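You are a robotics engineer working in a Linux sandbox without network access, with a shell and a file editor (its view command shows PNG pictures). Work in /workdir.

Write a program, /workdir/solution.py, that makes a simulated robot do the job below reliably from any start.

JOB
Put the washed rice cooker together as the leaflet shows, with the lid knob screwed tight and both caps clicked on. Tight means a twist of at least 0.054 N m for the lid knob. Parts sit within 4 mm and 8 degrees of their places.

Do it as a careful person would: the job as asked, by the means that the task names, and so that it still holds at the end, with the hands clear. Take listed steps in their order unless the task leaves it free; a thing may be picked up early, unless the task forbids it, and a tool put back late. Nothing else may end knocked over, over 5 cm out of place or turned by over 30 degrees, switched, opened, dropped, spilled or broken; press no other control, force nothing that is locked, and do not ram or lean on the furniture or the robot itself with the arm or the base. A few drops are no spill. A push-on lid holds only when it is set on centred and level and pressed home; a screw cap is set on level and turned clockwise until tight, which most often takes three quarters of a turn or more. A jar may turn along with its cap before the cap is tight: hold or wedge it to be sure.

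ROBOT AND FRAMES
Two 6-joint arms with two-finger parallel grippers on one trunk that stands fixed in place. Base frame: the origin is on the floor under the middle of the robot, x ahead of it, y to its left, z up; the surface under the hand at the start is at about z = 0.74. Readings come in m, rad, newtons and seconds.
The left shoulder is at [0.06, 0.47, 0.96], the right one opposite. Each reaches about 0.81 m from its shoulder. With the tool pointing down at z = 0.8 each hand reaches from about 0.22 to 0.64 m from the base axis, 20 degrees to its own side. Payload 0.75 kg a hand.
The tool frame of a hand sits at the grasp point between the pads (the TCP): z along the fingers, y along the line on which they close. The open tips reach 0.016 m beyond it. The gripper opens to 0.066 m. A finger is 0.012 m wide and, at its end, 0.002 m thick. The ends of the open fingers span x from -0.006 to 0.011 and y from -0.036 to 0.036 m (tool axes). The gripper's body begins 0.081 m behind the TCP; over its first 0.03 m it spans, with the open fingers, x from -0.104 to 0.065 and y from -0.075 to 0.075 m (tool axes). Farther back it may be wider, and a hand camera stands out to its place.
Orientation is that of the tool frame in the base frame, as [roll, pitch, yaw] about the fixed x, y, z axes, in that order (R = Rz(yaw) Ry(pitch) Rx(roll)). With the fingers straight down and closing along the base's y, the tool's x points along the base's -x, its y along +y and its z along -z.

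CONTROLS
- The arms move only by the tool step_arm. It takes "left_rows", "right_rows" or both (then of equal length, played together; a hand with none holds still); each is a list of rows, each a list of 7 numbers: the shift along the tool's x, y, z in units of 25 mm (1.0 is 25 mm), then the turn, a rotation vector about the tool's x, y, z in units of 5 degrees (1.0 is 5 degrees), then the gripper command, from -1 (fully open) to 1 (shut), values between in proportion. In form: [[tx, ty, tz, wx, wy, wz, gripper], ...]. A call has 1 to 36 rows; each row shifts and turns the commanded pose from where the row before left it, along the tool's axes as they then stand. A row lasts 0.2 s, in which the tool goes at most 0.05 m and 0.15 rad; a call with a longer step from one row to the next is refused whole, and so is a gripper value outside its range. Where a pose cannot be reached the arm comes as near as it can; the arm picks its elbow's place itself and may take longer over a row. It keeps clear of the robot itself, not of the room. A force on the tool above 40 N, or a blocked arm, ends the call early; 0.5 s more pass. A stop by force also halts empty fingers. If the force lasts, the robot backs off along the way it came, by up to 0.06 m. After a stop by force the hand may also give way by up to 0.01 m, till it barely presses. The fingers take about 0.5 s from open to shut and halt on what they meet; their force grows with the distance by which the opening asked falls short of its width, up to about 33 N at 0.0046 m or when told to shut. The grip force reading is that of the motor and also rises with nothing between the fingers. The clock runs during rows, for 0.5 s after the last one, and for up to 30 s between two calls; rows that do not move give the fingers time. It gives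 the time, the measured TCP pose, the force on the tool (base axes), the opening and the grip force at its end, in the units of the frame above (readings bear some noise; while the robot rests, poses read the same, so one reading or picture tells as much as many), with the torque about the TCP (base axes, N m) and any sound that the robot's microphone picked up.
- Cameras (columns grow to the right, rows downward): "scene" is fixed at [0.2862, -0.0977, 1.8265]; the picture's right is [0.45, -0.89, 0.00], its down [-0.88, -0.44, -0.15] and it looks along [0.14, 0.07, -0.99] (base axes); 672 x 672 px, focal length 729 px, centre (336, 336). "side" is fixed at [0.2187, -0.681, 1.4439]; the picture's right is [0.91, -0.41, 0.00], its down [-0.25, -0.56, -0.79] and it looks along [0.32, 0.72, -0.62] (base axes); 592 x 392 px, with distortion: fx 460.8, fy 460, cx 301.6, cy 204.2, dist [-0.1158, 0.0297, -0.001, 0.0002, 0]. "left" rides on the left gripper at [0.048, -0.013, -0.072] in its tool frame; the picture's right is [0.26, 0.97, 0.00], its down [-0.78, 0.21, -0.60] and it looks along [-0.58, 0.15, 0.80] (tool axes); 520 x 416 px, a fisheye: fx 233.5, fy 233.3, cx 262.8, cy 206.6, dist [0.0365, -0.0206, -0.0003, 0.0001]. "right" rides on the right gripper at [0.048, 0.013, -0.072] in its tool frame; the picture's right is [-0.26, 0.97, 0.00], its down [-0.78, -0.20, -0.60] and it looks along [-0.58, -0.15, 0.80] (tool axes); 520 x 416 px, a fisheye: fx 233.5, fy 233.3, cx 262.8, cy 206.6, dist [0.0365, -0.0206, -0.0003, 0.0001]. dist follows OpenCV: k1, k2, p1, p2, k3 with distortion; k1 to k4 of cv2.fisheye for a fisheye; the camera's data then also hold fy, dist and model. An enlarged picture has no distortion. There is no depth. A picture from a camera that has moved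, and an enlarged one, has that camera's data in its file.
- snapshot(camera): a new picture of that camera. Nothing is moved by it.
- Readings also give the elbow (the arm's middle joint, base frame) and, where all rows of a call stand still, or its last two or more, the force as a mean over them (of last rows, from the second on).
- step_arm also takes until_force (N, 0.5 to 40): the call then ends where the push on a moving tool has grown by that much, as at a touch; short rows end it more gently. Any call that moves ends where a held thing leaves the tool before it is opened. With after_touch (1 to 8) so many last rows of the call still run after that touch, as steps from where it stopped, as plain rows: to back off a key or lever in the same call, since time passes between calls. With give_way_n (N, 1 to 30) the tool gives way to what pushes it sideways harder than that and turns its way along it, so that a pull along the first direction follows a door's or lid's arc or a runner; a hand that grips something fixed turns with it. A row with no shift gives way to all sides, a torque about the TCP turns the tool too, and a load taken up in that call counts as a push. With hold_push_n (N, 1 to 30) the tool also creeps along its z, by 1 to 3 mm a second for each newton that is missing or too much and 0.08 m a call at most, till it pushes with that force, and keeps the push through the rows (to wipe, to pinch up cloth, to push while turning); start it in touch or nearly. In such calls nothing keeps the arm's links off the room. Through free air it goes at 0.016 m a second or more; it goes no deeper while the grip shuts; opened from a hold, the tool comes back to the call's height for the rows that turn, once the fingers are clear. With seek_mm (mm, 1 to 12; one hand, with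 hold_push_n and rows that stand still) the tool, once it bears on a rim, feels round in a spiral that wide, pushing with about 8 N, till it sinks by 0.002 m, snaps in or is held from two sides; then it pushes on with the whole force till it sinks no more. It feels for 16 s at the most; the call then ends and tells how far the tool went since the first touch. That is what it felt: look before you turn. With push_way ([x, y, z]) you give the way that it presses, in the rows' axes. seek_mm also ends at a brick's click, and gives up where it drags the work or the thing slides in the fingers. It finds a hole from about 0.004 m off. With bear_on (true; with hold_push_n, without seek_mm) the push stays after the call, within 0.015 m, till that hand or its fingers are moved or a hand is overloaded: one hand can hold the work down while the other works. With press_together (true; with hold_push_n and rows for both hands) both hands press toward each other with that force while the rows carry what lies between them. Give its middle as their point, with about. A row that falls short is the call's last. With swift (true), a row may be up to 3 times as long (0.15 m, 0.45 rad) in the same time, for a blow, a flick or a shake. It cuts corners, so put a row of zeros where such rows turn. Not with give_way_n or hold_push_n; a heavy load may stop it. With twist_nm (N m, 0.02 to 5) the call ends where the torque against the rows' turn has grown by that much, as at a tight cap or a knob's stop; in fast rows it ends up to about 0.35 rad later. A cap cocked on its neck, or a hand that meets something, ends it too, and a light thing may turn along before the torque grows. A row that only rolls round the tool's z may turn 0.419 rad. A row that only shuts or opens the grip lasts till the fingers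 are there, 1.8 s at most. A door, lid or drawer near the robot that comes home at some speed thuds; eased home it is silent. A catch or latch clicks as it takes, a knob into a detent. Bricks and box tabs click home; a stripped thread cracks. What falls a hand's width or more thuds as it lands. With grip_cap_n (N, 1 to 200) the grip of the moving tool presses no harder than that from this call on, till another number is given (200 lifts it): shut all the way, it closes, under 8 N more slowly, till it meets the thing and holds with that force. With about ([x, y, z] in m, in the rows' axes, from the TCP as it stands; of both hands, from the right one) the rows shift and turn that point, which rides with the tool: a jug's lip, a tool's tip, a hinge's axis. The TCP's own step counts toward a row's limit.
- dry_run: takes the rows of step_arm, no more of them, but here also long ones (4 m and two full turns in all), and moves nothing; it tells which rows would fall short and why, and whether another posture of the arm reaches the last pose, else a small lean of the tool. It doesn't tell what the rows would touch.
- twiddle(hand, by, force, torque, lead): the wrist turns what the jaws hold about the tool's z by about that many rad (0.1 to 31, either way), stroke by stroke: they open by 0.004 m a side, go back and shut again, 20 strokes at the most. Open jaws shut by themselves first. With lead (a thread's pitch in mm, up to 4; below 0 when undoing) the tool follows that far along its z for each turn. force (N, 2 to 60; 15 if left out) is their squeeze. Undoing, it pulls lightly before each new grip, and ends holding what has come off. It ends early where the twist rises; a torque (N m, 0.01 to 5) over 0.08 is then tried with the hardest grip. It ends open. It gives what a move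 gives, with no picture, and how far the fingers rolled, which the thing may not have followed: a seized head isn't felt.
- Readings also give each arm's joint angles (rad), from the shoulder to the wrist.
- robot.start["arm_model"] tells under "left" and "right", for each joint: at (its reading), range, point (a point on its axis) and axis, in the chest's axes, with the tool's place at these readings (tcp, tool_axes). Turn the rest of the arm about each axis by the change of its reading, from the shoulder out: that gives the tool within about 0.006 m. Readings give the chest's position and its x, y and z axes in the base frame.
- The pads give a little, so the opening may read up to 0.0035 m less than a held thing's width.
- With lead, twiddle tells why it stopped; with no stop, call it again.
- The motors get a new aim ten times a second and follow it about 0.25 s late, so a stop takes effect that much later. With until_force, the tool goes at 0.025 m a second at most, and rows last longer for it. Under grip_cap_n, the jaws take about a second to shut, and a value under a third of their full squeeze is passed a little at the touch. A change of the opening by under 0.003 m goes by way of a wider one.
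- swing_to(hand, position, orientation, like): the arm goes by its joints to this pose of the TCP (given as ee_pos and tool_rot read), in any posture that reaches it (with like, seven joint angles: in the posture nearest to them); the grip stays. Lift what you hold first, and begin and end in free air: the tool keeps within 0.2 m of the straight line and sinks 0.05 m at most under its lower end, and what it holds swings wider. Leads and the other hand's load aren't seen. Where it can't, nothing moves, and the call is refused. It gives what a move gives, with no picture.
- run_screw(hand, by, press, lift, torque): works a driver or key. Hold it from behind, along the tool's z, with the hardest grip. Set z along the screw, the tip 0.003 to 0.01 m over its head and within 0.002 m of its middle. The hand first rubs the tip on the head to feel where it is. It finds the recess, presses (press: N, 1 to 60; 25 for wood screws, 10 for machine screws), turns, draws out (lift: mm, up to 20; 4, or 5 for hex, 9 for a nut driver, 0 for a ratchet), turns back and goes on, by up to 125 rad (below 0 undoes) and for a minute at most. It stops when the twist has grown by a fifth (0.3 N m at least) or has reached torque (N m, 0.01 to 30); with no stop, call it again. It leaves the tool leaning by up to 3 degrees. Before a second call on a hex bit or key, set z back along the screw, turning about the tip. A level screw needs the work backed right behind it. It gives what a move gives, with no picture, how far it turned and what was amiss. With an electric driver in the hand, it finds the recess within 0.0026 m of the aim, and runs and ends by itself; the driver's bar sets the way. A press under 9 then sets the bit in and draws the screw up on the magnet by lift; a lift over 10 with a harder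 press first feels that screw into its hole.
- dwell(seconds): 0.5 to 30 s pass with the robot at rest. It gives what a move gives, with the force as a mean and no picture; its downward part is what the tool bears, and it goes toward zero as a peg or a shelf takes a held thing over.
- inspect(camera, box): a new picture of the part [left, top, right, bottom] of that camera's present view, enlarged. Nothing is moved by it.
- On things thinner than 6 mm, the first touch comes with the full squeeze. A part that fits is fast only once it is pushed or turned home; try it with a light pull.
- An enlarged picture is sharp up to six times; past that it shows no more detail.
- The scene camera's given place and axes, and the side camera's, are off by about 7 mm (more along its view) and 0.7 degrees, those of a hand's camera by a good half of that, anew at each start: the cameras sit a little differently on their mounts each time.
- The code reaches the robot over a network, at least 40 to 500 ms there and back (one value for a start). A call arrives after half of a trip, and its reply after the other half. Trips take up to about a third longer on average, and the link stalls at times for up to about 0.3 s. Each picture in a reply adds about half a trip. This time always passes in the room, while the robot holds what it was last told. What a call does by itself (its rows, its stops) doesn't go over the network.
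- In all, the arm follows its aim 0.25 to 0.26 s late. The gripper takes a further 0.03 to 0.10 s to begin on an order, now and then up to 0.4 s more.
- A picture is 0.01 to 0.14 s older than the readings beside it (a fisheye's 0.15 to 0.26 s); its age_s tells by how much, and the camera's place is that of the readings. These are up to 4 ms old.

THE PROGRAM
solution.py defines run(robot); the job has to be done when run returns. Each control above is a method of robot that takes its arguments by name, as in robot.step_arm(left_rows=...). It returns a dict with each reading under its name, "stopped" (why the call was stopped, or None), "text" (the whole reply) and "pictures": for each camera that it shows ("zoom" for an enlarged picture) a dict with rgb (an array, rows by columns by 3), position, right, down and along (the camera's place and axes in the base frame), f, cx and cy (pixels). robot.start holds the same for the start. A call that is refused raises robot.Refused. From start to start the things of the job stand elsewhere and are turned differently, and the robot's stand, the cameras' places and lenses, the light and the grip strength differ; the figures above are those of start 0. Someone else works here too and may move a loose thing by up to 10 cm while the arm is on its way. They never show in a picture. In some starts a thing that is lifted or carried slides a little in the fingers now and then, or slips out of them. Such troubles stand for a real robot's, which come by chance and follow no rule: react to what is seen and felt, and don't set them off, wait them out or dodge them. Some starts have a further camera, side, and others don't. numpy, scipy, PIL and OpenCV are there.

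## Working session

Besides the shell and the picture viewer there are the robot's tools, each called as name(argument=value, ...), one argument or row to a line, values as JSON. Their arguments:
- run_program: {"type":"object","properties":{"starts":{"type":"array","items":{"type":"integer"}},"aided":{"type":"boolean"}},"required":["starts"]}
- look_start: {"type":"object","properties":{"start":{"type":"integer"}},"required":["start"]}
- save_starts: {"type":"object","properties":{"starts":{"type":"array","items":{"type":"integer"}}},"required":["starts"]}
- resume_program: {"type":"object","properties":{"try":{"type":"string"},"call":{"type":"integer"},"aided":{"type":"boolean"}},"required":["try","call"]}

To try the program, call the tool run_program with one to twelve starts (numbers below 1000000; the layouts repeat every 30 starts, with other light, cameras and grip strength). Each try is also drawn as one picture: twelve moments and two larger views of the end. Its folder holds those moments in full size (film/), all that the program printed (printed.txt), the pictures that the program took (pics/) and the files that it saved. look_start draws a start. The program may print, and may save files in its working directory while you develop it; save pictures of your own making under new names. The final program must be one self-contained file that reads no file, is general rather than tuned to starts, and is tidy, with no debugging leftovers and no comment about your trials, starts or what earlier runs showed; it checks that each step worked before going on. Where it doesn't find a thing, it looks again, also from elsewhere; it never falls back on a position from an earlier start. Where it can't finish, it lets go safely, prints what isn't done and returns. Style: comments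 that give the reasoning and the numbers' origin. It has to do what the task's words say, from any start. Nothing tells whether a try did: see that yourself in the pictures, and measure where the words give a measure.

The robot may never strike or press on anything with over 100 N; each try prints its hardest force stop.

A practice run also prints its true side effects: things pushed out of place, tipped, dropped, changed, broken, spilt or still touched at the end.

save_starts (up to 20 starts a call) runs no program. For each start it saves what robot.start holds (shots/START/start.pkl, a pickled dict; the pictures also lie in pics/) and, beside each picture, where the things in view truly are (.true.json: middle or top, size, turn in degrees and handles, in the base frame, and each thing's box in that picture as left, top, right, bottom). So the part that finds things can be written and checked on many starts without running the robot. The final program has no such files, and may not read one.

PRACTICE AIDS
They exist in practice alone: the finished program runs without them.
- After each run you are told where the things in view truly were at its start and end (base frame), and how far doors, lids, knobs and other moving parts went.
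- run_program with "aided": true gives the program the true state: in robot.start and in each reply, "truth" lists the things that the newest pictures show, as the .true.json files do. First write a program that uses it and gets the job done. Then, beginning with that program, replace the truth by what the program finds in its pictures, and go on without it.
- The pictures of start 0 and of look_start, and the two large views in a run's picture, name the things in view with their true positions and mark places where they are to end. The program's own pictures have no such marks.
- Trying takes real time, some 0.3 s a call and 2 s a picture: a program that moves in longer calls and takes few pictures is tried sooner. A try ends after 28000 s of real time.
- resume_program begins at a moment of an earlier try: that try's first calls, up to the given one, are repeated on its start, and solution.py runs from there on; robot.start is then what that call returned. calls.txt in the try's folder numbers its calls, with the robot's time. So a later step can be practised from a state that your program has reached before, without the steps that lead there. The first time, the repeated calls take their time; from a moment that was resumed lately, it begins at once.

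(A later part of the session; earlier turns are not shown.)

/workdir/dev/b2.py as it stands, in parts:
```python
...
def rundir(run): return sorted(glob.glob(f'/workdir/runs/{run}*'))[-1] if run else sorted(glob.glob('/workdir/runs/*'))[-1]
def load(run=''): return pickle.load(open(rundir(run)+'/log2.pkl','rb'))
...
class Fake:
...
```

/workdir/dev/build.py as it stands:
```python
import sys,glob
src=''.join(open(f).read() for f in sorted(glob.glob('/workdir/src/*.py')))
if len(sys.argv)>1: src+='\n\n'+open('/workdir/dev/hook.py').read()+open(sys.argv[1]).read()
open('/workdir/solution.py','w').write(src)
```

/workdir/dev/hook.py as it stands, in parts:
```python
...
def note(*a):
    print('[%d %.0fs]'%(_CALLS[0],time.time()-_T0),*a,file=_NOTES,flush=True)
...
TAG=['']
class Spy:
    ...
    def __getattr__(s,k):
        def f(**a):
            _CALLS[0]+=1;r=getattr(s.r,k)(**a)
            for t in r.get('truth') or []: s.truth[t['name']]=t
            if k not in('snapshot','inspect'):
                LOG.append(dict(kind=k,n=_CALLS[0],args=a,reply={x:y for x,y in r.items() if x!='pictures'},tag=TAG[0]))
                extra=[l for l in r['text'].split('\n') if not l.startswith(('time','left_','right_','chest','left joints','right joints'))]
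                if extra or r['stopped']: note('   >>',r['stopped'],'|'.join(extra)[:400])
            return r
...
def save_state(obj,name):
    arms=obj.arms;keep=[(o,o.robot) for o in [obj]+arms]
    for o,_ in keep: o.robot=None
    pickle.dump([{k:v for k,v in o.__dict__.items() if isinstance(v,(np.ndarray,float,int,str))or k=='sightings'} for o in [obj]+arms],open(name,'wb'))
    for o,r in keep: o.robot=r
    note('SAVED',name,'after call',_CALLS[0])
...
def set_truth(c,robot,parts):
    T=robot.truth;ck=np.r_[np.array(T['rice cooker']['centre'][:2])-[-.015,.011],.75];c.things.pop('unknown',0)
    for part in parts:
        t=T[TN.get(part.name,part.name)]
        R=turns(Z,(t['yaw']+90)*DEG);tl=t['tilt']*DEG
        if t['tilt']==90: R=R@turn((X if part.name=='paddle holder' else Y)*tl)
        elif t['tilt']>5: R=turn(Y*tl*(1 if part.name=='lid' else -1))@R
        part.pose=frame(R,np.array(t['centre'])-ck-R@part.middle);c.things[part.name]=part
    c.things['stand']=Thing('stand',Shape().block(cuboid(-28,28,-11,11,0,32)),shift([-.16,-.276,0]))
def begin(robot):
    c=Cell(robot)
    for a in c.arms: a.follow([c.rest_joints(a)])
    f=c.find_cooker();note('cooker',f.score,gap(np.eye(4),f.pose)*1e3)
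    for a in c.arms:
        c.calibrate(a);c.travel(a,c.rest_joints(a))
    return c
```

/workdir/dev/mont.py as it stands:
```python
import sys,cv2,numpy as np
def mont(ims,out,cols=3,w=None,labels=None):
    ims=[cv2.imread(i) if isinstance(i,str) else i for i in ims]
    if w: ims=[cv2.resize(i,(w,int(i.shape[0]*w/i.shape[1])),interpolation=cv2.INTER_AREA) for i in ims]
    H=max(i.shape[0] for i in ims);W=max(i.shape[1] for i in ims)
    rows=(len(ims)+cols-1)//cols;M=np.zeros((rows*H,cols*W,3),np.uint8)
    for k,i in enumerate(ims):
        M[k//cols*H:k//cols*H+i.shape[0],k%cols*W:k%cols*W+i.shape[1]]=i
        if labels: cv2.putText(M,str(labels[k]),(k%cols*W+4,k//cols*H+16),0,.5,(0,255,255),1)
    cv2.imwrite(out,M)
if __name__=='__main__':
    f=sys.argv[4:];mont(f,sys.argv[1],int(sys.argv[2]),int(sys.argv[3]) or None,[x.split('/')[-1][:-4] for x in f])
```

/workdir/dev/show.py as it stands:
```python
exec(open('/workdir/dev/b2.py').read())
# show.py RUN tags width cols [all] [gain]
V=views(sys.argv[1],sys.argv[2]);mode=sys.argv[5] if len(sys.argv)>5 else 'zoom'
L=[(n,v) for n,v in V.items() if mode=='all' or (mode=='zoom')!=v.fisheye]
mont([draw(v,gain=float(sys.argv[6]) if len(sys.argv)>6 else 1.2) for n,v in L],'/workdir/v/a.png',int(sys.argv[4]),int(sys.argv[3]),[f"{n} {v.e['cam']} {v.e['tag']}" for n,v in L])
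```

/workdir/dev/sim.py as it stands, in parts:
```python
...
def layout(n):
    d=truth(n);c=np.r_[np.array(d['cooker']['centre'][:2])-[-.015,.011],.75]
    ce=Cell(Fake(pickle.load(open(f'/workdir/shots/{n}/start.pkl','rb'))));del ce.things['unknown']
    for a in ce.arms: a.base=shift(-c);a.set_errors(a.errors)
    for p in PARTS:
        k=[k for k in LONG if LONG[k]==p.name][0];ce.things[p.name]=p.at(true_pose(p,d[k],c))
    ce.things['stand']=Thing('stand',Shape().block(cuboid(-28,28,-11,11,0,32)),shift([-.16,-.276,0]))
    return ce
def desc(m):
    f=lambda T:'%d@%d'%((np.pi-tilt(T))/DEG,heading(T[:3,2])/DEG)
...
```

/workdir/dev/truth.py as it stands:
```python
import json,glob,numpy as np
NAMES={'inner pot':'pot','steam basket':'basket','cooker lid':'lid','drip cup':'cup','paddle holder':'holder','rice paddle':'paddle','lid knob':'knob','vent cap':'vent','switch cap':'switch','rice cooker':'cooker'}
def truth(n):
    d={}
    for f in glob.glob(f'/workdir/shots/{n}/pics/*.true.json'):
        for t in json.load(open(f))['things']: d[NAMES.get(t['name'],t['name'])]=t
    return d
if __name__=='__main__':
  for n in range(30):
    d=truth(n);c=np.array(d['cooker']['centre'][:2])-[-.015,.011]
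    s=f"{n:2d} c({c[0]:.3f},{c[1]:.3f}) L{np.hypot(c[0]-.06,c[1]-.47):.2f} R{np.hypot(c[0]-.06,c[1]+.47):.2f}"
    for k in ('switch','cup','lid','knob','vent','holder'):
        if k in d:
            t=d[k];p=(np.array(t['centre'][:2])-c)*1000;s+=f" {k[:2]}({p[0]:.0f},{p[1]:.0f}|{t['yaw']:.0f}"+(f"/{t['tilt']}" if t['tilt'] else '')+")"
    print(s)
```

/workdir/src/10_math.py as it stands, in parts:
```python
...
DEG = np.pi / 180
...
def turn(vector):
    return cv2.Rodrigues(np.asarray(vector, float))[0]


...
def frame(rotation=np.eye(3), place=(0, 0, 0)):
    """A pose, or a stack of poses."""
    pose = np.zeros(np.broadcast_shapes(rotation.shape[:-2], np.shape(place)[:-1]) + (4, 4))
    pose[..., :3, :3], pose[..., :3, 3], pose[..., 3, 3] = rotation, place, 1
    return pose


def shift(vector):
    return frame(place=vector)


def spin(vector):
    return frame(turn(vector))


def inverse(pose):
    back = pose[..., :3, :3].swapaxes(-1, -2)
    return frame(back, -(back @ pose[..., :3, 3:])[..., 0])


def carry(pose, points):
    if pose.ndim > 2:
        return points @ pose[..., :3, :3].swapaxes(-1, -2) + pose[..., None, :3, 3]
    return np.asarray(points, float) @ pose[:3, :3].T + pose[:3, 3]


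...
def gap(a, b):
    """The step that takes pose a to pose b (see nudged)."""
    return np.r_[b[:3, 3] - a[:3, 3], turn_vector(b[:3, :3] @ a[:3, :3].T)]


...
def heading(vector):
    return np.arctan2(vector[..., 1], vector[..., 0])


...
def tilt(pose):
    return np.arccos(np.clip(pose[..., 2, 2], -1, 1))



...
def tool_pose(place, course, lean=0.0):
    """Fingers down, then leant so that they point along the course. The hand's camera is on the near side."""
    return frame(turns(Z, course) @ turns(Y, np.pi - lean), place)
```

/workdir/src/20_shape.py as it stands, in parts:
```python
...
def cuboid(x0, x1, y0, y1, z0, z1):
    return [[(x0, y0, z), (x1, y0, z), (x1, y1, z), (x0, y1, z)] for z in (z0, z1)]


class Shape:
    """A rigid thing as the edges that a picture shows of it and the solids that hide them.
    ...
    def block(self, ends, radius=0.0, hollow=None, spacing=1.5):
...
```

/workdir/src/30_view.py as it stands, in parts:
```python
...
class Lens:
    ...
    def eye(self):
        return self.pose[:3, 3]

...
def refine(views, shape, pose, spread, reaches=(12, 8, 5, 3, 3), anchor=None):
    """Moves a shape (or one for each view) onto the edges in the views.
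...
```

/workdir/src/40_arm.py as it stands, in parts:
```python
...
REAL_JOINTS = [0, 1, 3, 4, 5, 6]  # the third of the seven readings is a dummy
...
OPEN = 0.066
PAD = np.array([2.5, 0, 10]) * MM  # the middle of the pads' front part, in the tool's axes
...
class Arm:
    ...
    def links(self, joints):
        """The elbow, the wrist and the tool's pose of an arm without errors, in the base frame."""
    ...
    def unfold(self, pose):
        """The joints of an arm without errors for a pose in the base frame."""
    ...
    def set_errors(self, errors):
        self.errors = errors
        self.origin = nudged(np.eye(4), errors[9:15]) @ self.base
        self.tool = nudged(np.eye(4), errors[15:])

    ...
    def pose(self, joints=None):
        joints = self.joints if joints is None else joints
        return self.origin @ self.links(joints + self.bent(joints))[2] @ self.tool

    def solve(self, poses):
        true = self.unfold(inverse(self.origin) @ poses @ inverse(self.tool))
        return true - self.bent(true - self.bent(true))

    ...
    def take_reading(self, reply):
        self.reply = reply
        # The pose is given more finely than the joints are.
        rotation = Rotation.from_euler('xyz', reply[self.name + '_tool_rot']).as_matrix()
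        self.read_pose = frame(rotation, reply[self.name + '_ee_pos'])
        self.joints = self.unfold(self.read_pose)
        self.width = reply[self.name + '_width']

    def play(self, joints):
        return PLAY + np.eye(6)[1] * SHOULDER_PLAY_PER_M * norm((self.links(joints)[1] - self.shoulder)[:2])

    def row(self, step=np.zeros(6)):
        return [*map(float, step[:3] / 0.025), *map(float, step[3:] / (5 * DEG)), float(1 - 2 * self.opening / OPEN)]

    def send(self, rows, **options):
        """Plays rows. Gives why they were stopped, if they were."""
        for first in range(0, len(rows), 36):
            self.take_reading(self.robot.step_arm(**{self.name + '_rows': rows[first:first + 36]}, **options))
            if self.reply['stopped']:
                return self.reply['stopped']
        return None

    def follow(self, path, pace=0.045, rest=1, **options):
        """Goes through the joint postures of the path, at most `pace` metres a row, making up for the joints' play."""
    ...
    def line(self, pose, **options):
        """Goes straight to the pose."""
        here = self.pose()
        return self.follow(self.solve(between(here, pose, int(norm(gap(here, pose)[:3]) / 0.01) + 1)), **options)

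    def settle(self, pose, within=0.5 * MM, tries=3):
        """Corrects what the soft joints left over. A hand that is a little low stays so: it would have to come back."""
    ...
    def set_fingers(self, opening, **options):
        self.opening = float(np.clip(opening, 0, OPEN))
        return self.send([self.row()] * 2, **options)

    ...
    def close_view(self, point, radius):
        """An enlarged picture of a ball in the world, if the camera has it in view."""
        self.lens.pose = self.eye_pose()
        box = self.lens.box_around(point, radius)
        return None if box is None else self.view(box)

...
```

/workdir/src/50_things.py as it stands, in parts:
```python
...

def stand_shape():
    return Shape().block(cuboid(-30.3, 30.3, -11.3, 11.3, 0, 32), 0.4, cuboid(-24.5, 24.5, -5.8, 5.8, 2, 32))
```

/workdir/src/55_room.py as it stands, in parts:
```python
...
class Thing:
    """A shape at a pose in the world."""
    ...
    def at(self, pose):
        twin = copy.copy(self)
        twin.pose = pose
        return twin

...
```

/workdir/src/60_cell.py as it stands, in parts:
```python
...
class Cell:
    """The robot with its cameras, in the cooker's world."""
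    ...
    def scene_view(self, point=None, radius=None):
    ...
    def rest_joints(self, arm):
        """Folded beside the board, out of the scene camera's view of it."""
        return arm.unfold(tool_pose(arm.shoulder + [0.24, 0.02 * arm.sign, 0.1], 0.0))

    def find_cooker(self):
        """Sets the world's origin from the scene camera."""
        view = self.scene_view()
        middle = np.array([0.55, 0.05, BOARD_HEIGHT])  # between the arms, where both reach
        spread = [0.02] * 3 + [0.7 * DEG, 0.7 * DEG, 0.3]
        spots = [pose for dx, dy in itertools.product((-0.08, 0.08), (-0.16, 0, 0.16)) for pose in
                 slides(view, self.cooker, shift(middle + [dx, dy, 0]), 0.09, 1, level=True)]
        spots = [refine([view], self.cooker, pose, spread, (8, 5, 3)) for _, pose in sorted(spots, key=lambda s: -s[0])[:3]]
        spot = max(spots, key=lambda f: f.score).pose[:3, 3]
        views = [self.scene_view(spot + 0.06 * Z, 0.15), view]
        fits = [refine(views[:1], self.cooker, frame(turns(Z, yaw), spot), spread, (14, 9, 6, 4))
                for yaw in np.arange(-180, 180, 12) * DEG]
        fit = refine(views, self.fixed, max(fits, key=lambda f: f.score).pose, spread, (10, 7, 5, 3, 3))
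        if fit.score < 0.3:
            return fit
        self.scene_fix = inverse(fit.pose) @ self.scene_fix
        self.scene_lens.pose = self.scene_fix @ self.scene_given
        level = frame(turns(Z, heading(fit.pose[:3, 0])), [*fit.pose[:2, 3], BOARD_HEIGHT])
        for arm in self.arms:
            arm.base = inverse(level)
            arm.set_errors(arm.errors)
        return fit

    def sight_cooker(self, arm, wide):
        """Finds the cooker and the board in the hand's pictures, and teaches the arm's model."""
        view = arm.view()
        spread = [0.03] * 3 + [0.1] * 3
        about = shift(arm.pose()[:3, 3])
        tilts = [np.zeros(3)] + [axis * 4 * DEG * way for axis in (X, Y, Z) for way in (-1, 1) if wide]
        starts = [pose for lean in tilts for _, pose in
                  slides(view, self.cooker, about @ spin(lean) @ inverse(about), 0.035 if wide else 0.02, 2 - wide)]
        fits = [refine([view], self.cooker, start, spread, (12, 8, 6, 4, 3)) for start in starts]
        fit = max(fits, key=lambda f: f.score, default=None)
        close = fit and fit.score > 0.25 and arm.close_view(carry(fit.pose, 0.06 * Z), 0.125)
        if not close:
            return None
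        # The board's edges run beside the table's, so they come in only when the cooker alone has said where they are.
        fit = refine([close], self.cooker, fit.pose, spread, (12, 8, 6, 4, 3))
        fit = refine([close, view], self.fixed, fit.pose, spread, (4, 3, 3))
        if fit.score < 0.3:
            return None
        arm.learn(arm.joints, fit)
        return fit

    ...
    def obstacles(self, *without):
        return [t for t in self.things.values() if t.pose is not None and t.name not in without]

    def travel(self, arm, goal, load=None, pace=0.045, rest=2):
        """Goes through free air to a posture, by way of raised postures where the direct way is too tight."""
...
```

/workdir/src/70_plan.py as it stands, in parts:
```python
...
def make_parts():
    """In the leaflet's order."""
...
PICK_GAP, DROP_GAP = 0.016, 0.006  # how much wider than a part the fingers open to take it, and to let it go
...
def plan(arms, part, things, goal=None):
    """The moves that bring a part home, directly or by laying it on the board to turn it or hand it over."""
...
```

```bash
cd /workdir; cat $(ls -d runs/*|tail -1)/notes.txt | cut -c1-400
```

```text
[2 3s] left hand would fall short: row 6 (row 6: the arm would meet the robot's body; short by 0.073 m and 0.0 rad; no clear posture reaches the last pose from here)
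[2 5s] 0 0.76 0 0 BBBB..........
[2 8s] 0.2 0.76 0 0 BBBBB.........
[2 10s] 0 0.76 180 0 BBBB..........
[2 13s] 0 0.76 90 0 BBBBB.........
[2 15s] 0 0.76 0 30 BBBBBBB.......
[2 17s] 0.2 0.76 0 30 BBBBBBB.......
[2 20s] 0 0.76 0 45 BBBBBBB.......
[2 22s] 0 0.86 0 45 ..............
[2 24s] 0 0.95 0 45 ..............
[2 26s] 0 0.86 0 0 ..............
[2 28s] 0 0.95 0 0 .............?
[2 29s] 0 1.05 0 0 .........?????
[2 32s] 0 0.8 0 80 BBBBBBBBBBBBB.
[2 34s] 0 0.9 0 80 ..............
[2 34s] end
```

```bash
cd /workdir; python3 - <<'E'
s=open('/workdir/src/60_cell.py').read()
s=s.replace("""        fit = refine([close], self.cooker, fit.pose, spread, (12, 8, 6, 4, 3))
""","""        fit = max((refine([close], self.cooker, fit.pose @ spin(Z * yaw * DEG), spread, (12, 8, 6, 4, 3))
                   for yaw in ((0, -5, 5, -10, 10) if wide else (0, -3, 3))), key=lambda f: f.score)
""")
s=s.replace("""            arm.set_errors(arm.errors)
        return fit
""","""            arm.set_errors(arm.errors)
        # The robot's own trunk, as dry runs near it show it.
        self.things['trunk'] = Thing('trunk', Shape().block(cuboid(-200, 195, -700, 700, 500, 820), spacing=0), inverse(level))
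        return fit
""")
open('/workdir/src/60_cell.py','w').write(s)
s=open('/workdir/dev/hook.py').read()
s=s.replace("c.things['stand']=Thing('stand',Shape().block(cuboid(-28,28,-11,11,0,32)),shift([-.16,-.276,0]))","c.things['stand']=Thing('stand',stand_shape(),shift([-.16,-.276,0]));c.things['trunk']=Thing('trunk', Shape().block(cuboid(-200, 195, -700, 700, 500, 820), spacing=0),c.arms[0].base)")
s+='''
def st(a,tag=''):
    r=a.reply;T=a.pose();f=r.get(a.name+'_mean force',r[a.name+'_contact_force'])
    note(tag,'pad',carry(T,PAD)*1e3,'w %.1f gf %.0f'%(a.width*1e3,r[a.name+'_grasp_force']),'F',np.array(f),'M',np.array(r[a.name+'_ft_torque'])*100)
def desc(m):
    f=lambda T:'%d@%d'%((np.pi-tilt(T))/DEG,heading(T[:3,2])/DEG)
    return f"{m.arm.name[0].upper()}w{m.width*1e3:.0f}:{f(m.pick)}>{f(m.drop)}"
def up(T,h): return shift(Z*h)@T
def xpick(c,part,m):
    a=m.arm
    for o in c.arms:
        if o is not a and abs(o.joints-c.rest_joints(o)).max()>.2: c.travel(o,c.rest_joints(o))
    a.opening=min(m.width+PICK_GAP,OPEN);note(part.name,desc(m));TAG[0]='pick'
    c.travel(a,a.solve(up(m.pick,.05)));a.close_view(part.centre,part.radius*1.3)
    a.line(up(m.pick,.012),pace=.015);note('miss',a.settle(up(m.pick,.012))*1e3)
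    a.line(m.pick,pace=.008);note('miss',gap(a.pose(),m.pick)*1e3)
    a.set_fingers(0);st(a,'shut');held=part.at(inverse(a.pose())@part.pose)
    a.line(up(a.pose(),.04),pace=.012,rest=2);st(a,'lifted');TAG[0]='held'
    a.close_view(carry(a.pose(),held.centre),part.radius*1.3);return held
'''
open('/workdir/dev/hook.py','w').write(s)
s=open('/workdir/dev/sim.py').read()
s=s.replace("    return ce\n","    ce.things['trunk']=Thing('trunk', Shape().block(cuboid(-200, 195, -700, 700, 500, 820), spacing=0),ce.arms[0].base)\n    return ce\n").replace("Shape().block(cuboid(-28,28,-11,11,0,32))","stand_shape()")
open('/workdir/dev/sim.py','w').write(s)
E
cat > exp/e4.py <<'E'
def experiment(robot):
    c=begin(robot);save_state(c,'cal.pkl')
    parts=make_parts();c.scene_view();set_truth(c,robot,parts)
    L,R=c.arms
    # stiffness: press shut fingers on the board
    L.opening=0;T=tool_pose([-.05,.12,.03],-30*DEG,20*DEG);T=up(tool_pose([-.075,.135,0],-60*DEG,20*DEG),.035)
    c.travel(L,L.solve(T));st(L,'above')
    for i in range(12):
        D=gap(np.eye(4),inverse(L.read_pose)@shift([0,0,-.008])@L.read_pose);L.send([L.row(D),L.row(),L.row(),L.row()]);st(L,'press%d'%i);note('     q',L.joints*1e3)
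    D=gap(np.eye(4),inverse(L.read_pose)@shift([0,0,.03])@L.read_pose);L.send([L.row(D)]*4)
    part=parts[0];m=plan(c.arms,part,c.obstacles(part.name))[0];a=m.arm
    held=xpick(c,part,m);TAG[0]='put'
    c.travel(a,a.solve(up(m.drop,.03)),held,pace=.03)
    a.line(up(m.drop,.014),pace=.008);note('miss',a.settle(up(m.drop,.014))*1e3);a.close_view(carry(part.home,[0,0,.015]),.035);c.scene_view(part.home[:3,3],.04)
    save_state(c,'cap.pkl');note('goal',carry(m.drop,PAD)*1e3)
    for i in range(12):
        D=gap(np.eye(4),inverse(a.read_pose)@shift([0,0,-.005])@a.read_pose);a.send([a.row(D),a.row(),a.row(),a.row()]);st(a,'press%d'%i)
    a.close_view(carry(part.home,[0,0,.015]),.035)
    a.set_fingers(m.width+DROP_GAP);st(a,'open')
    D=gap(np.eye(4),inverse(a.read_pose)@shift([0,0,.025])@a.read_pose);a.send([a.row(D)]*4+[a.row()]);a.close_view(carry(part.home,[0,0,.015]),.035);c.scene_view()
E
python3 dev/build.py exp/e4.py
```

```text
(no output)
```

run_program(
  starts=[23],
  aided=true,
)

```text
start 23: the program ran to its end; ended at 155 s after 94 calls; force stops 2, the hardest at 40 N; side effects: none; picture: runs/013_start23/film.png
truly, at the start (base frame, m): inner pot middle [0.536, 0.279, 0.789], turned -90.0 degrees; steam basket middle [0.369, 0.279, 0.768], turned -90.0 degrees; cooker lid middle [0.604, -0.162, 0.769], turned 65.0 degrees; drip cup middle [0.376, 0.161, 0.769], turned -2.0 degrees; paddle holder middle [0.351, 0.029, 0.771], turned 164.0 degrees; rice paddle middle [0.356, -0.222, 0.824], turned -90.0 degrees; lid knob middle [0.294, -0.169, 0.761], turned -173.0 degrees; vent cap middle [0.338, 0.094, 0.757], turned 16.0 degrees; switch cap middle [0.442, -0.192, 0.757], turned 60.0 degrees; rice cooker middle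 [0.501, 0.065, 0.802], turned -90.0 degrees; walnut board middle [0.451, 0.054, 0.761], turned -90.0 degrees; tamari flask middle [0.316, -0.355, 0.756], turned -87.0 degrees; mirin flask middle [0.391, -0.355, 0.756], turned -94.0 degrees; starch packet middle [0.471, -0.353, 0.758], turned -85.0 degrees; green teacup middle [0.674, 0.189, 0.773], turned -90.0 degrees; sesame tin middle [0.556, -0.31, 0.759], turned -82.0 degrees
truly, at the end (base frame, m): inner pot middle [0.536, 0.279, 0.789], turned -90.0 degrees; steam basket middle [0.369, 0.279, 0.768], turned -90.0 degrees; cooker lid middle [0.604, -0.162, 0.769], turned 65.0 degrees; drip cup middle [0.376, 0.161, 0.769], turned -2.0 degrees; paddle holder middle [0.351, 0.029, 0.771], turned 164.0 degrees; rice paddle middle [0.357, -0.222, 0.824], turned -90.0 degrees; lid knob middle [0.294, -0.169, 0.761], turned -173.0 degrees; vent cap middle [0.338, 0.094, 0.757], turned 16.0 degrees; switch cap middle [0.42, 0.058, 0.806], turned -90.0 degrees; rice cooker middle [0.502, 0.065, 0.802], turned -91.0 degrees; walnut board middle [0.451, 0.054, 0.761], turned -90.0 degrees; green teacup middle [0.674, 0.189, 0.773], turned -90.0 degrees; white cruet middle [0.666, 0.269, 0.778], turned -50.0 degrees; dinner tray middle [0.394, 0.534, 0.749], turned -90.0 degrees; yellow shaker middle [0.661, 0.339, 0.766], turned -90.0 degrees; sesame tin middle [0.556, -0.31, 0.759], turned -82.0 degrees
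truly, parts that move: brown carton left bottom flap turns from 90 (shut) to 0 (open) degrees: 0 at the start, 0 to 0 on the way, 0 at the end; brown carton front bottom flap turns from 90 (shut) to 0 (open) degrees: 0 at the start, 0 to 0 on the way, 0 at the end; brown carton left wall turns from 90 (shut) to 0 (open) degrees: 2 at the start, 2 to 2 on the way, 2 at the end
```

```bash
cd /workdir; cat $(ls -d runs/*|tail -1)/notes.txt | cut -c1-250 | grep -v '^ \['; python3 dev/show.py '' pick,held,put 390 3
```

```text
[4 6s] cooker 0.527138446596372 [499.3  61.  750.8   6.9  11.9  -8.8]
[9 11s] left fingers 0.7153125273582125 [-0.3 -1.7 -9.1 -1.7 -0.5  2.7] 82
[11 15s] left look [ 0.7  0.1  1.7  0.   0.8 -0. ] (np.float64(0.49), array([ 13.8, -13.7,   4.2, -48.4,  31.8,  53.8]))
[14 19s] left look [ 0.3  0.8  0.6  0.6  1.7 -1. ] (np.float64(0.51), array([-2.9,  0.7, -2. ,  9.4,  9. , -0.9]))
[17 24s] left look [ 1.2  0.7  0.9 -0.7  1.5 -2. ] (np.float64(0.46), array([-1.2, -0.4,  0.5, -0.5,  0.7,  4.4]))
[20 29s] left look [ 1.   0.6  0.9 -0.4  1.5  2.3] (np.float64(0.47), array([ 1.2,  1.1,  0.8,  0.4, -1.4,  0.9]))
[23 34s] left look [ 0.3  0.2  1.8  1.   0.9 -2. ] (np.float64(0.5), array([ 0.5, -0.2, -0.2,  0.1, -1.8,  2.2]))
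[23 34s] [ 17.2   3.4   5.4 -36.8  -4.  -30.1  -2.   -0.6   0.2 -12.    8.7   2.2   2.   -3.6  -0.5   1.5  -0.7   0.3  -1.3   3.7   1.5]
[23 34s] [[ 0.   0.3  0.  -1.1  0.6 -0.1]
[29 41s] right fingers 0.7518656991358712 [-3.2  1.1 -3.2 -4.1 -3.6  1.3] 41
[31 43s] right look [ 0.9  0.6  1.1  0.   0.9 -0. ] (np.float64(0.46), array([ 31. , -11.3,  -3.9, -83.2, -99.5,  68.2]))
[34 48s] right look [ 1.3  0.9  0.7 -0.8  1.5  1.2] (np.float64(0.48), array([  0.4,   4.3,   4.4,  14.1, -12.9,   9.2]))
[37 51s] right look [ 1.2  0.3  1.7 -0.9  0.7  1.1] (np.float64(0.46), array([ 0.7, -1.9,  0.4,  1.3,  0.6, -2.9]))
[40 56s] right look [ 0.9  0.3  1.6  0.   0.6 -2.7] (np.float64(0.48), array([-0.4, -2.7, -2. , -5.7,  4.3, -0.7]))
[43 60s] right look [ 0.5  0.5  1.5  0.9  0.9 -1.8] (np.float64(0.46), array([-0.8, -0.8,  0.2, -4.9,  2.9,  2.9]))
[43 60s] [-38.9  -4.3  -0.5 125.1  12.    7.9  -0.7  -0.6  -7.3 -16.3   1.1   1.5   3.8  -0.6  -2.8   0.6   1.    1.2   2.3   1.9   0.4]
[43 60s] [[-0.   0.1 -0.4  0.6 -2.8  0.2]
[44 61s] SAVED cal.pkl after call 44
[46 66s] above pad [-77.1 138.7  20.2] w 0.0 gf 26 F [ 0.9 -0.3  2.7] M [ 7. 21. -5.]
[47 67s] press0 pad [-77.3 138.3  13.5] w 0.0 gf 26 F [ 1.  -0.5  3. ] M [ 5. 20. -7.]
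[47 67s]      q [ 551.9  548.7 1852.1  408.4  464.4 -767.1]
[48 68s] press1 pad [-77.6 137.9   7.4] w 0.0 gf 26 F [-3.4  2.8  9.1] M [ 16.  21. -11.]
[48 68s]      q [ 551.9  562.9 1855.1  429.5  446.3 -790.2]
[49 70s] press2 pad [-74.7 136.    7.2] w 0.0 gf 26 F [-10.9   7.7  22. ] M [24. 35. -7.]
[49 70s]      q [ 550.2  567.4 1851.6  451.1  434.3 -811.2]
[50 72s] press3 pad [-71.3 133.6   7.2] w 0.0 gf 26 F [-13.7   9.8  28.2] M [ 22.  41. -10.]
[50 72s]      q [ 550.6  572.2 1846.6  465.5  420.4 -824.3]
[51 73s]    >> stopped in row 3 (left hand): the force on the tool passed its limit at 40 N (the readings are from after the stop); the commanded pose is now the measured one stops so far: 1, the hardest at 40 N|stopped in row 3 (left hand): the forc
[51 73s] press4 pad [-67.5 131.8   7.9] w 0.0 gf 1 F [-14.3  11.3  33. ] M [ -1. -14.   4.]
[51 73s]      q [ 550.7  574.6 1843.8  476.6  404.  -841.2]
[52 75s]    >> None stops so far: 1, the hardest at 40 N
[52 75s] press5 pad [-67.  130.7   7.5] w 0.0 gf 0 F [-0.9  0.9  4.5] M [  7.  23. -14.]
[52 75s]      q [ 550.1  577.2 1842.8  493.7  400.3 -857.9]
[53 77s]    >> None stops so far: 1, the hardest at 40 N
[53 77s] press6 pad [-64.4 128.8   7.6] w 0.3 gf 1 F [-5.9  4.7 16.1] M [ 14.  34. -10.]
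[53 77s]      q [ 549.8  579.8 1842.3  517.8  385.  -881.1]
[54 79s]    >> None stops so far: 1, the hardest at 40 N
[54 79s] press7 pad [-62.2 127.1   7.4] w 0.5 gf 1 F [-11.9   9.2  25. ] M [18. 38. -5.]
[54 79s]      q [ 549.5  583.3 1841.4  541.9  371.6 -904.5]
[55 81s]    >> None stops so far: 1, the hardest at 40 N
[55 81s] press8 pad [-59.1 125.1   7.5] w 0.5 gf 2 F [-14.9  11.2  31.3] M [ 24.  41. -11.]
[55 81s]      q [ 549.8  587.2 1839.2  565.6  355.3 -926.8]
[56 82s]    >> stopped in row 3 (left hand): the force on the tool passed its limit at 40 N (the readings are from after the stop); the commanded pose is now the measured one stops so far: 2, the hardest at 40 N|stopped in row 3 (left hand): the forc
[56 82s] press9 pad [-56.8 123.2   7.7] w 0.3 gf 0 F [-16.8  13.3  37.3] M [-6. -9.  4.]
[56 82s]      q [ 549.6  590.3 1838.   594.8  342.4 -959.3]
[57 84s]    >> None stops so far: 2, the hardest at 40 N
[57 84s] press10 pad [-55.7 122.    7.9] w 0.0 gf 0 F [-2.8  2.4  6.2] M [  4.  18. -13.]
[57 84s]      q [ 549.   591.9 1837.8  619.5  336.3 -987.1]
[58 86s]    >> None stops so far: 2, the hardest at 40 N
[58 86s] press11 pad [-53.2 120.3   7.8] w 0.3 gf 2 F [-8.8  6.5 16.6] M [ 13.  33. -13.]
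[58 86s]      q [  548.5   595.9  1836.4   652.7   322.7 -1017.6]
[59 87s]    >> None stops so far: 2, the hardest at 40 N
[60 89s]    >> None stops so far: 2, the hardest at 40 N
[60 89s] switch cap Rw26:29@150>29@0
[61 90s]    >> None stops so far: 2, the hardest at 40 N
[63 92s]    >> None stops so far: 2, the hardest at 40 N
[64 92s]    >> None stops so far: 2, the hardest at 40 N
[65 92s]    >> None stops so far: 2, the hardest at 40 N
[65 92s] miss [ 0.1  0.1  0.  -2.1  9.5  1.9]
[66 93s]    >> None stops so far: 2, the hardest at 40 N
[66 93s] miss [ 3.6 -0.5  0.6  1.  -2.4 -4.5]
[67 95s]    >> None stops so far: 2, the hardest at 40 N
[67 95s] shut pad [ -77.2 -245.7    8.6] w 25.3 gf 34 F [-8.5 -4.4  2.9] M [  1. -17.  -4.]
[68 97s]    >> None stops so far: 2, the hardest at 40 N
[68 97s] lifted pad [ -78.1 -245.7   47.2] w 25.3 gf 33 F [-1.2 -0.5 -4. ] M [ 12. -19.  -8.]
[70 103s]    >> None stops so far: 2, the hardest at 40 N
[71 104s]    >> None stops so far: 2, the hardest at 40 N
[72 105s]    >> None stops so far: 2, the hardest at 40 N
[73 106s]    >> None stops so far: 2, the hardest at 40 N
[74 107s]    >> None stops so far: 2, the hardest at 40 N
[75 107s]    >> None stops so far: 2, the hardest at 40 N
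[75 107s] miss [-1.3 -1.6 -5.6 -4.4  0.9 -0.5]
[77 109s] SAVED cap.pkl after call 77
[77 109s] goal [-96.4   0.   51.7]
[78 110s]    >> None stops so far: 2, the hardest at 40 N
[78 110s] press0 pad [-94.3   3.3  72.4] w 25.3 gf 33 F [ 6.2 14.1 -1.2] M [-13.   9. -14.]
[79 112s]    >> None stops so far: 2, the hardest at 40 N
[79 112s] press1 pad [-94.1   4.1  70.5] w 25.3 gf 33 F [ 5.2 12.2 -0.9] M [-17.   9. -16.]
[80 113s]    >> None stops so far: 2, the hardest at 40 N
[80 113s] press2 pad [-93.3   4.3  69.2] w 25.3 gf 33 F [ 4.2 10.  -0.6] M [-15.   8. -12.]
[81 114s]    >> None stops so far: 2, the hardest at 40 N
[81 114s] press3 pad [-92.9   5.   69.5] w 25.3 gf 33 F [3.4 8.1 0.3] M [-15.  10. -13.]
[82 115s]    >> None stops so far: 2, the hardest at 40 N
[82 115s] press4 pad [-92.7   5.2  67.6] w 25.3 gf 33 F [2.3 6.1 1.3] M [-12.  13. -10.]
[83 116s]    >> None stops so far: 2, the hardest at 40 N
[83 116s] press5 pad [-92.7   5.   65.1] w 25.3 gf 33 F [2.2 6.1 1. ] M [-14.  11. -13.]
[84 117s]    >> None stops so far: 2, the hardest at 40 N
[84 117s] press6 pad [-92.2   5.9  64.5] w 25.3 gf 33 F [-0.5 -0.3  2. ] M [-16.  10.  -9.]
[85 118s]    >> None stops so far: 2, the hardest at 40 N
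[85 118s] press7 pad [-92.    5.9  61.1] w 25.3 gf 33 F [ -5.6 -11.8   4.5] M [-19.  10. -14.]
[86 120s]    >> None stops so far: 2, the hardest at 40 N
[86 120s] press8 pad [-91.    7.1  60.1] w 25.3 gf 33 F [-3.6 -8.1  6. ] M [-23.  12. -13.]
[87 122s]    >> None stops so far: 2, the hardest at 40 N
[87 122s] press9 pad [-90.4   8.3  59.7] w 25.3 gf 33 F [-3.2 -4.2  8.8] M [-24.  12. -14.]
[88 124s]    >> None stops so far: 2, the hardest at 40 N
[88 124s] press10 pad [-93.5  10.4  52.4] w 25.3 gf 33 F [-4.3 -3.6  9. ] M [-20.  14. -15.]
[89 125s]    >> None stops so far: 2, the hardest at 40 N
[89 125s] press11 pad [-95.3  11.   49.1] w 25.3 gf 33 F [-5.3 -2.4  9.7] M [-26.  16. -27.]
[91 128s]    >> None stops so far: 2, the hardest at 40 N
[91 128s] open pad [-93.8   9.2  45.3] w 32.8 gf 2 F [ -7.2 -10.7   8.1] M [ 0. -3.  0.]
[92 129s]    >> None stops so far: 2, the hardest at 40 N
[94 130s] end
```

View /workdir/v/a.png

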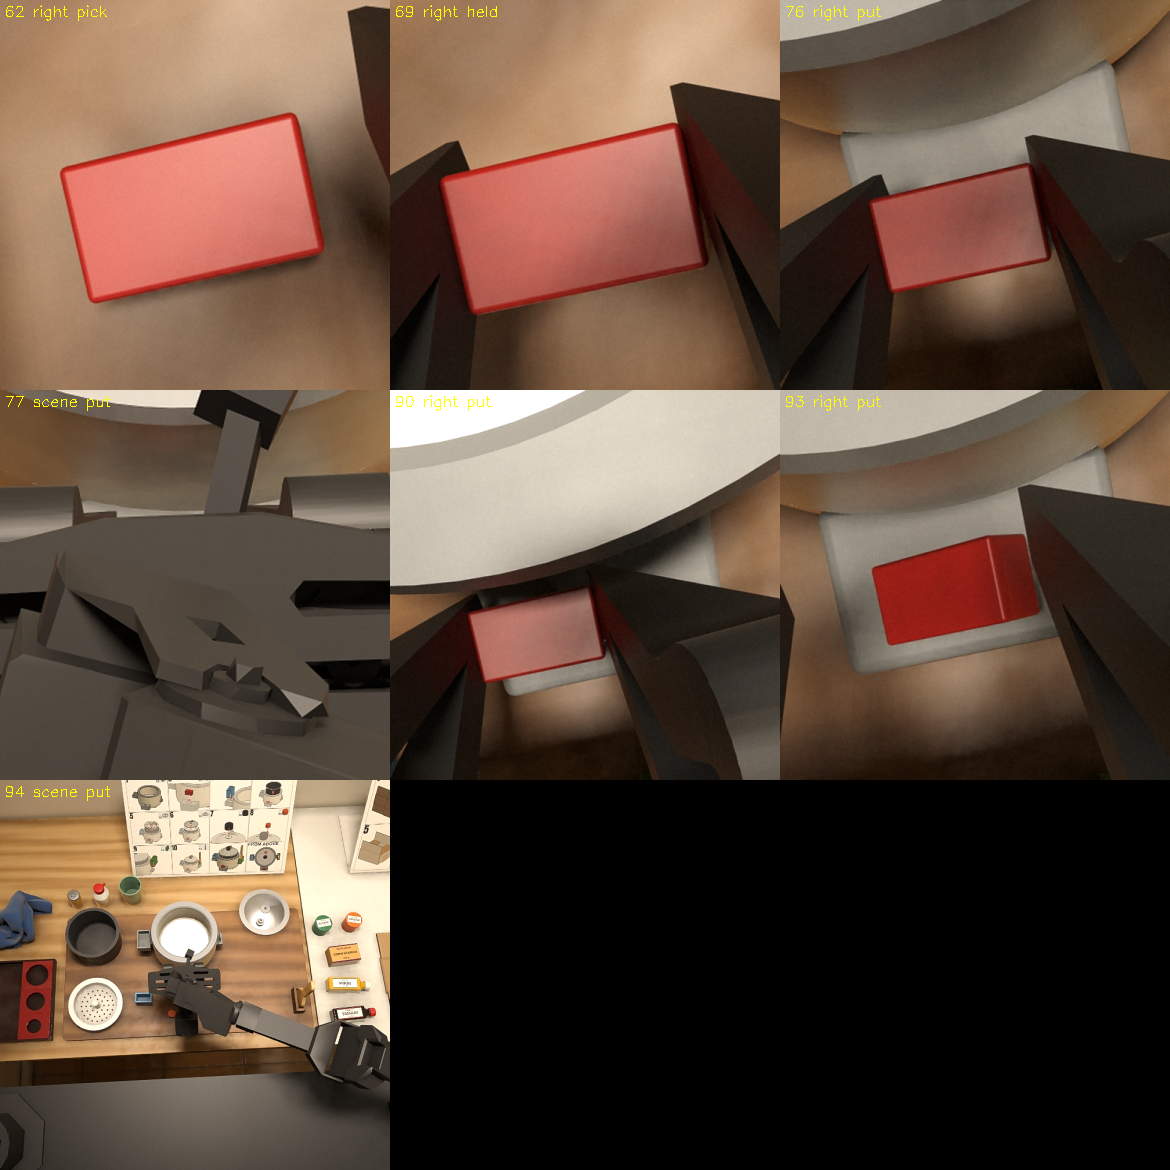

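```bash
cd /workdir; cat > dev/joints.py <<'E'
exec(open('/workdir/dev/b2.py').read())
def trace(run,h,startdir=None):
    c=Cell(Fake(pickle.load(open((startdir or rundir(run))+'/start.pkl','rb'))));a=c.arms[h=='right'];C=frame(np.diag([-1.,1,-1]),a.read_pose[:3,3]);out=[];q=a.joints;qc=q
    for e in load(run):
        if e['kind']!='step_arm' or h+'_rows' not in e['args']: continue
        Q=[qc]
        for r in e['args'][h+'_rows']: C=C@frame(turn(np.array(r[3:6])*5*DEG),np.array(r[:3])*.025);Q.append(a.unfold(C))
        a.take_reading(e['reply']);qc=Q[-1];tau=None
        J=np.array([gap(a.links(a.joints)[2],a.links(a.joints+d*1e-6)[2])/1e-6 for d in np.eye(6)])
        tau=J@np.r_[e['reply'].get(h+'_mean force',e['reply'][h+'_contact_force']),e['reply'][h+'_ft_torque']]
        out.append((e['n'],a.joints,a.joints-q,qc-a.joints,tau,len(Q)-1,np.array(Q)));q=a.joints
        if 'now the measured' in e['reply']['text']: C=a.read_pose.copy();qc=q
    return out
if __name__=='__main__':
    I=lambda x:' '.join('%5d'%round(v) for v in x)
    for n,q,dq,o,tau,k,_ in trace(sys.argv[1],sys.argv[2]):
        if int(sys.argv[3])<=n<=int(sys.argv[4]): print(n,'%2d q2 %.2f'%(k,q[2]),'|',I(dq*1e3),'|',I(o*1e3),'|',I(tau*100))
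E
python3 dev/joints.py 013 right 0 100; python3 dev/joints.py 013 left 45 51
```

```text
2 10 q2 1.98 |  -819  -655   726    19   -86  -820 |    -9    -3     9    -1   -22    -9 |    10   -42  -200     3   -67     0
25 15 q2 1.13 |   767  1002  -850    -3  -643  -119 |     1     4    -6     4   -18    -4 |   -16    92   260    -2   186     3
26  2 q2 1.13 |     0     1     0     2    -9    -2 |     1     3    -6     2    -8    -2 |   -24    -3   109    -7   101     0
28  2 q2 1.12 |     0     1    -2     0     1     0 |     1     3    -5     2    -9    -2 |     3    41   190    -8   129    -7
32 13 q2 0.68 |   502   271  -447  -870   577  1216 |    -2   -16    14    -1   -15    11 |    81   -72  -123   -19  -115    -1
35  8 q2 1.67 |  -155  -516   990   -89  -779  -105 |    -6   -27     8   -12   -15     9 |   101    48  -159   -15  -103     7
38 26 q2 1.63 |  -309   -98   -36   998  -153 -3829 |    -4    11    12    11   -23   -11 |    22  -125  -127     5   -37    -1
41 18 q2 1.47 |  -394   213  -163   858   328   983 |    -6     8    -6    21    -2   -16 |   122    -9   180   -39   122    -8
44 18 q2 1.98 |  -435  -874   507  -889   663  1834 |     5   -13    11    -5    -5     9 |     2   -18  -173     8  -110    -2
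61 13 q2 1.23 |   438  1242  -750   284  -130   786 |     2    -6     5    -1   -17     2 |    71    84   254   -21   182    -6
63  3 q2 1.23 |    -4    42     6     1   -73   -32 |     0   -10    19     4   -20    -6 |    43  -127   -31    25    50     0
64  2 q2 1.25 |     1    -8    14     3   -13    -6 |     6   -46    17     2   -14    -1 |   -65   -37  -292    10  -214    -2
65  2 q2 1.25 |     2    -3     9     1    -5     0 |     6   -45    16     2   -14    -1 |   -33    -7  -271    17  -209    -3
66  6 q2 1.25 |     4    26    -1     3   -11    -9 |     2     0    -5     2    -9     2 |    61    68   283   -14   193     4
67  2 q2 1.25 |     0     2    -4    -1     2     0 |     2    -2    -1     3   -11     1 |    58    45   259   -18   182     1
68  8 q2 1.25 |     1   -71    -3    -6    74    36 |     2   -47     4    -2   -10     3 |     5   186   102   -17   -25     0
70 36 q2 0.56 |   677   219  -690  -941   -50 -2783 |    -1   -22    47   -10   -33    24 |   -11   -66    -8    -6    45     0
71  4 q2 0.61 |    -7    46    52    -6   -96    45 |     2    -3    13   -10   -11    16 |    41  -156  -120   -26   -48    -1
72  4 q2 0.63 |     6    17    20    12   -27    19 |     3   -13    25    -7   -24    18 |   -34   -35    34   -12    75    -1
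73  2 q2 0.63 |    -1    -2     5     2    -4     0 |    -3   -10     5    -6    -7     6 |    28   -81   -52   -11   -12     1
74  2 q2 0.63 |    -3     3    -3    -2     3    -4 |    -3   -11    -4    -2    -2     2 |    56   -90  -119   -17   -98    -1
75  2 q2 0.62 |     0    -9   -10     3     2    -4 |     3   -59    29   -12   -24    18 |    18    84   -79    -2  -153    -3
78  4 q2 0.63 |     0    -3     5    -3   -12     3 |     3   -49    28   -11   -20    22 |   145   -95  -259   -10  -273     3
79  4 q2 0.64 |     0    -2    11    -3   -14    10 |     3   -40    20   -11   -14    19 |   129   -87  -225    -9  -229     3
80  4 q2 0.65 |    -1    -3    12    -4   -14     9 |     3   -30    11    -9    -8    16 |   109   -81  -191   -10  -187     1
81  4 q2 0.65 |     0     0     1    -2    -4     6 |     3   -23    14    -9   -12    17 |    88  -110  -176   -13  -148     1
82  4 q2 0.66 |     0    -1    10    -3   -12     8 |     3   -15     7    -9    -8    15 |    82  -151  -168   -13  -112     1
83  4 q2 0.67 |     0     0     9    -4    -9     9 |     3    -8     0    -8    -7    13 |    79  -128  -155   -12  -108     2
84  4 q2 0.67 |     0     3    -3    -2    -3     7 |     2    -4     6    -8   -11    13 |     5  -104   -40   -12    22    -2
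85  4 q2 0.66 |     1     9    -5    -4     0     0 |     2    -5    14    -7   -19    19 |  -126   -90   148    -9   260     0
86  4 q2 0.67 |     0     0     6    -7   -13     9 |     1     2    10    -3   -13    17 |  -101  -244     7   -40   179    -4
87  4 q2 0.66 |     0     3    -4    -2    -5     4 |     1     7    15    -4   -15    19 |    12  -472  -170   -62    95    -3
88  4 q2 0.67 |     5    10     4     0   -12    10 |    -3     5    12    -6   -10    16 |    95  -487  -181   -41    82     0
89  4 q2 0.67 |     3     3     5     0    -6    10 |    -6    10     9    -9   -11    12 |   185  -535  -214   -27    70     6
91  2 q2 0.66 |    -3    11   -10     0     7    -3 |    -3    -1    18    -9   -18    15 |    20  -333     1   -24   206     0
92  5 q2 0.53 |    -6   -46  -133    49   185  -147 |     3   -54    11    -2   -11     9 |   -31   227   123    26     9     1
46 15 q2 1.85 |   474   928  -110   385 -1087  -837 |     2    19     0     3   -22    -5 |    -7  -120   -87     7    -7     1
47  4 q2 1.85 |     1    16     0    12   -16   -12 |     1    22    -1     7   -24   -11 |    -1  -141  -104     8   -12    -1
48  4 q2 1.86 |     0    14     3    21   -18   -23 |     1    28    -5     3   -23    -7 |     1  -320   -30    -4    61    -6
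49  4 q2 1.85 |    -2     5    -4    22   -12   -21 |     3    44    -3     0   -28    -6 |    13  -747    14     3   171     1
50  4 q2 1.85 |     0     5    -5    14   -14   -13 |     2    59     1     5   -31   -15 |    16  -980   -12     8   199     0
51  4 q2 1.84 |     0     2    -3    11   -16   -17 |     2    77     2    16   -31   -21 |   -40 -1255  -154    14   122    -1
```

```bash
cd /workdir; sed -i "s/'left joints','right joints'))\]/'left joints','right joints','stops so far'))]/" dev/hook.py; cat > exp/e5.py <<'E'
def experiment(robot):
    c=Cell(robot);a=c.arms[0]
    c.arms[1].follow([c.rest_joints(c.arms[1])])
    T=tool_pose([.52,.1,.95],-10*DEG,30*DEG);q0=a.unfold(T);note(q0)
    a.follow([a.unfold(up(T,.04)),q0]);qc=q0+a.play(q0)*a.slack
    def J(): return np.array(a.reply['left_joint angles'])[REAL_JOINTS]
    def go(d,n=1,hold=0):
        nonlocal qc
        j0=J();ps=a.links(np.linspace(qc,qc+d,n+1))[2];qc=qc+d
        a.send([a.row(gap(np.eye(4),inverse(p)@x)) for p,x in zip(ps,ps[1:])]+[a.row()]*hold);return np.round((J()-j0)*1e3).astype(int)
    for j in (4,2,0,3):
        e=np.eye(6)[j]*1e-3;R=[go(e*d) for d in [40]+[3]*8+[-3]*12+[-30,30,-30,15,-15,15]]
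        note('joint',j,'moves',[int(r[j]) for r in R]);note('    others',np.abs(np.delete(np.array(R),j,1)).max(0),np.delete(np.array(R),j,1).sum(0))
        R=[go(e*d,n=4,hold=1) for d in [-30,30,-30,15,-15,15]];note('   slow',[int(r[j]) for r in R])
    e=np.eye(6)[1]*1e-3;R=[go(e*d) for d in [20]+[2]*8+[-70,70,-70,70]];note('joint 1',np.array(R).T)
    note([go(e*0,hold=3) for i in range(3)])
E
python3 dev/build.py exp/e5.py
```

```text
(no output)
```

run_program(
  starts=[0],
)

```text
start 0: the program ran to its end; ended at 155 s after 150 calls; force stops 0; side effects: none; picture: runs/014_start0/film.png
truly, at the start (base frame, m): inner pot middle [0.536, 0.279, 0.789], turned -90.0 degrees; steam basket middle [0.369, 0.279, 0.768], turned -90.0 degrees; cooker lid middle [0.623, -0.178, 0.768], turned 93.0 degrees; drip cup middle [0.352, 0.161, 0.769], turned 36.0 degrees; paddle holder middle [0.337, -0.057, 0.771], turned 12.0 degrees; rice paddle middle [0.356, -0.222, 0.824], turned -90.0 degrees; lid knob middle [0.262, 0.022, 0.755], turned 96.0 degrees; vent cap middle [0.406, -0.237, 0.757], turned -154.0 degrees; switch cap middle [0.265, 0.226, 0.748], turned -109.0 degrees; rice cooker middle [0.501, 0.065, 0.802], turned -90.0 degrees; walnut board middle [0.451, 0.054, 0.761], turned -90.0 degrees; tamari flask middle [0.316, -0.355, 0.756], turned -87.0 degrees; mirin flask middle [0.391, -0.355, 0.756], turned -94.0 degrees; starch packet middle [0.471, -0.353, 0.758], turned -85.0 degrees; sesame tin middle [0.556, -0.31, 0.759], turned -82.0 degrees
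truly, at the end (base frame, m): inner pot middle [0.536, 0.279, 0.789], turned -90.0 degrees; steam basket middle [0.369, 0.279, 0.768], turned -90.0 degrees; cooker lid middle [0.623, -0.178, 0.768], turned 93.0 degrees; drip cup middle [0.352, 0.161, 0.769], turned 36.0 degrees; paddle holder middle [0.337, -0.057, 0.771], turned 12.0 degrees; rice paddle middle [0.356, -0.222, 0.824], turned -90.0 degrees; lid knob middle [0.262, 0.022, 0.755], turned 96.0 degrees; vent cap middle [0.406, -0.237, 0.757], turned -154.0 degrees; switch cap middle [0.265, 0.226, 0.748], turned -109.0 degrees; rice cooker middle [0.501, 0.065, 0.802], turned -90.0 degrees; walnut board middle [0.451, 0.054, 0.761], turned -90.0 degrees; green teacup middle [0.674, 0.189, 0.773], turned -90.0 degrees; white cruet middle [0.666, 0.269, 0.778], turned -50.0 degrees; yellow shaker middle [0.661, 0.339, 0.766], turned -90.0 degrees; tamari flask middle [0.316, -0.355, 0.756], turned -87.0 degrees; brown carton left bottom flap middle [0.336, -0.525, 0.748], turned to 0.0 degrees (shut 90.0, open 0.0)
truly, parts that move: brown carton left bottom flap turns from 90 (shut) to 0 (open) degrees: 0 at the start, 0 to 0 on the way, 0 at the end; brown carton front bottom flap turns from 90 (shut) to 0 (open) degrees: 0 at the start, 0 to 0 on the way, 0 at the end; brown carton left wall turns from 90 (shut) to 0 (open) degrees: 2 at the start, 2 to 2 on the way, 2 at the end
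```

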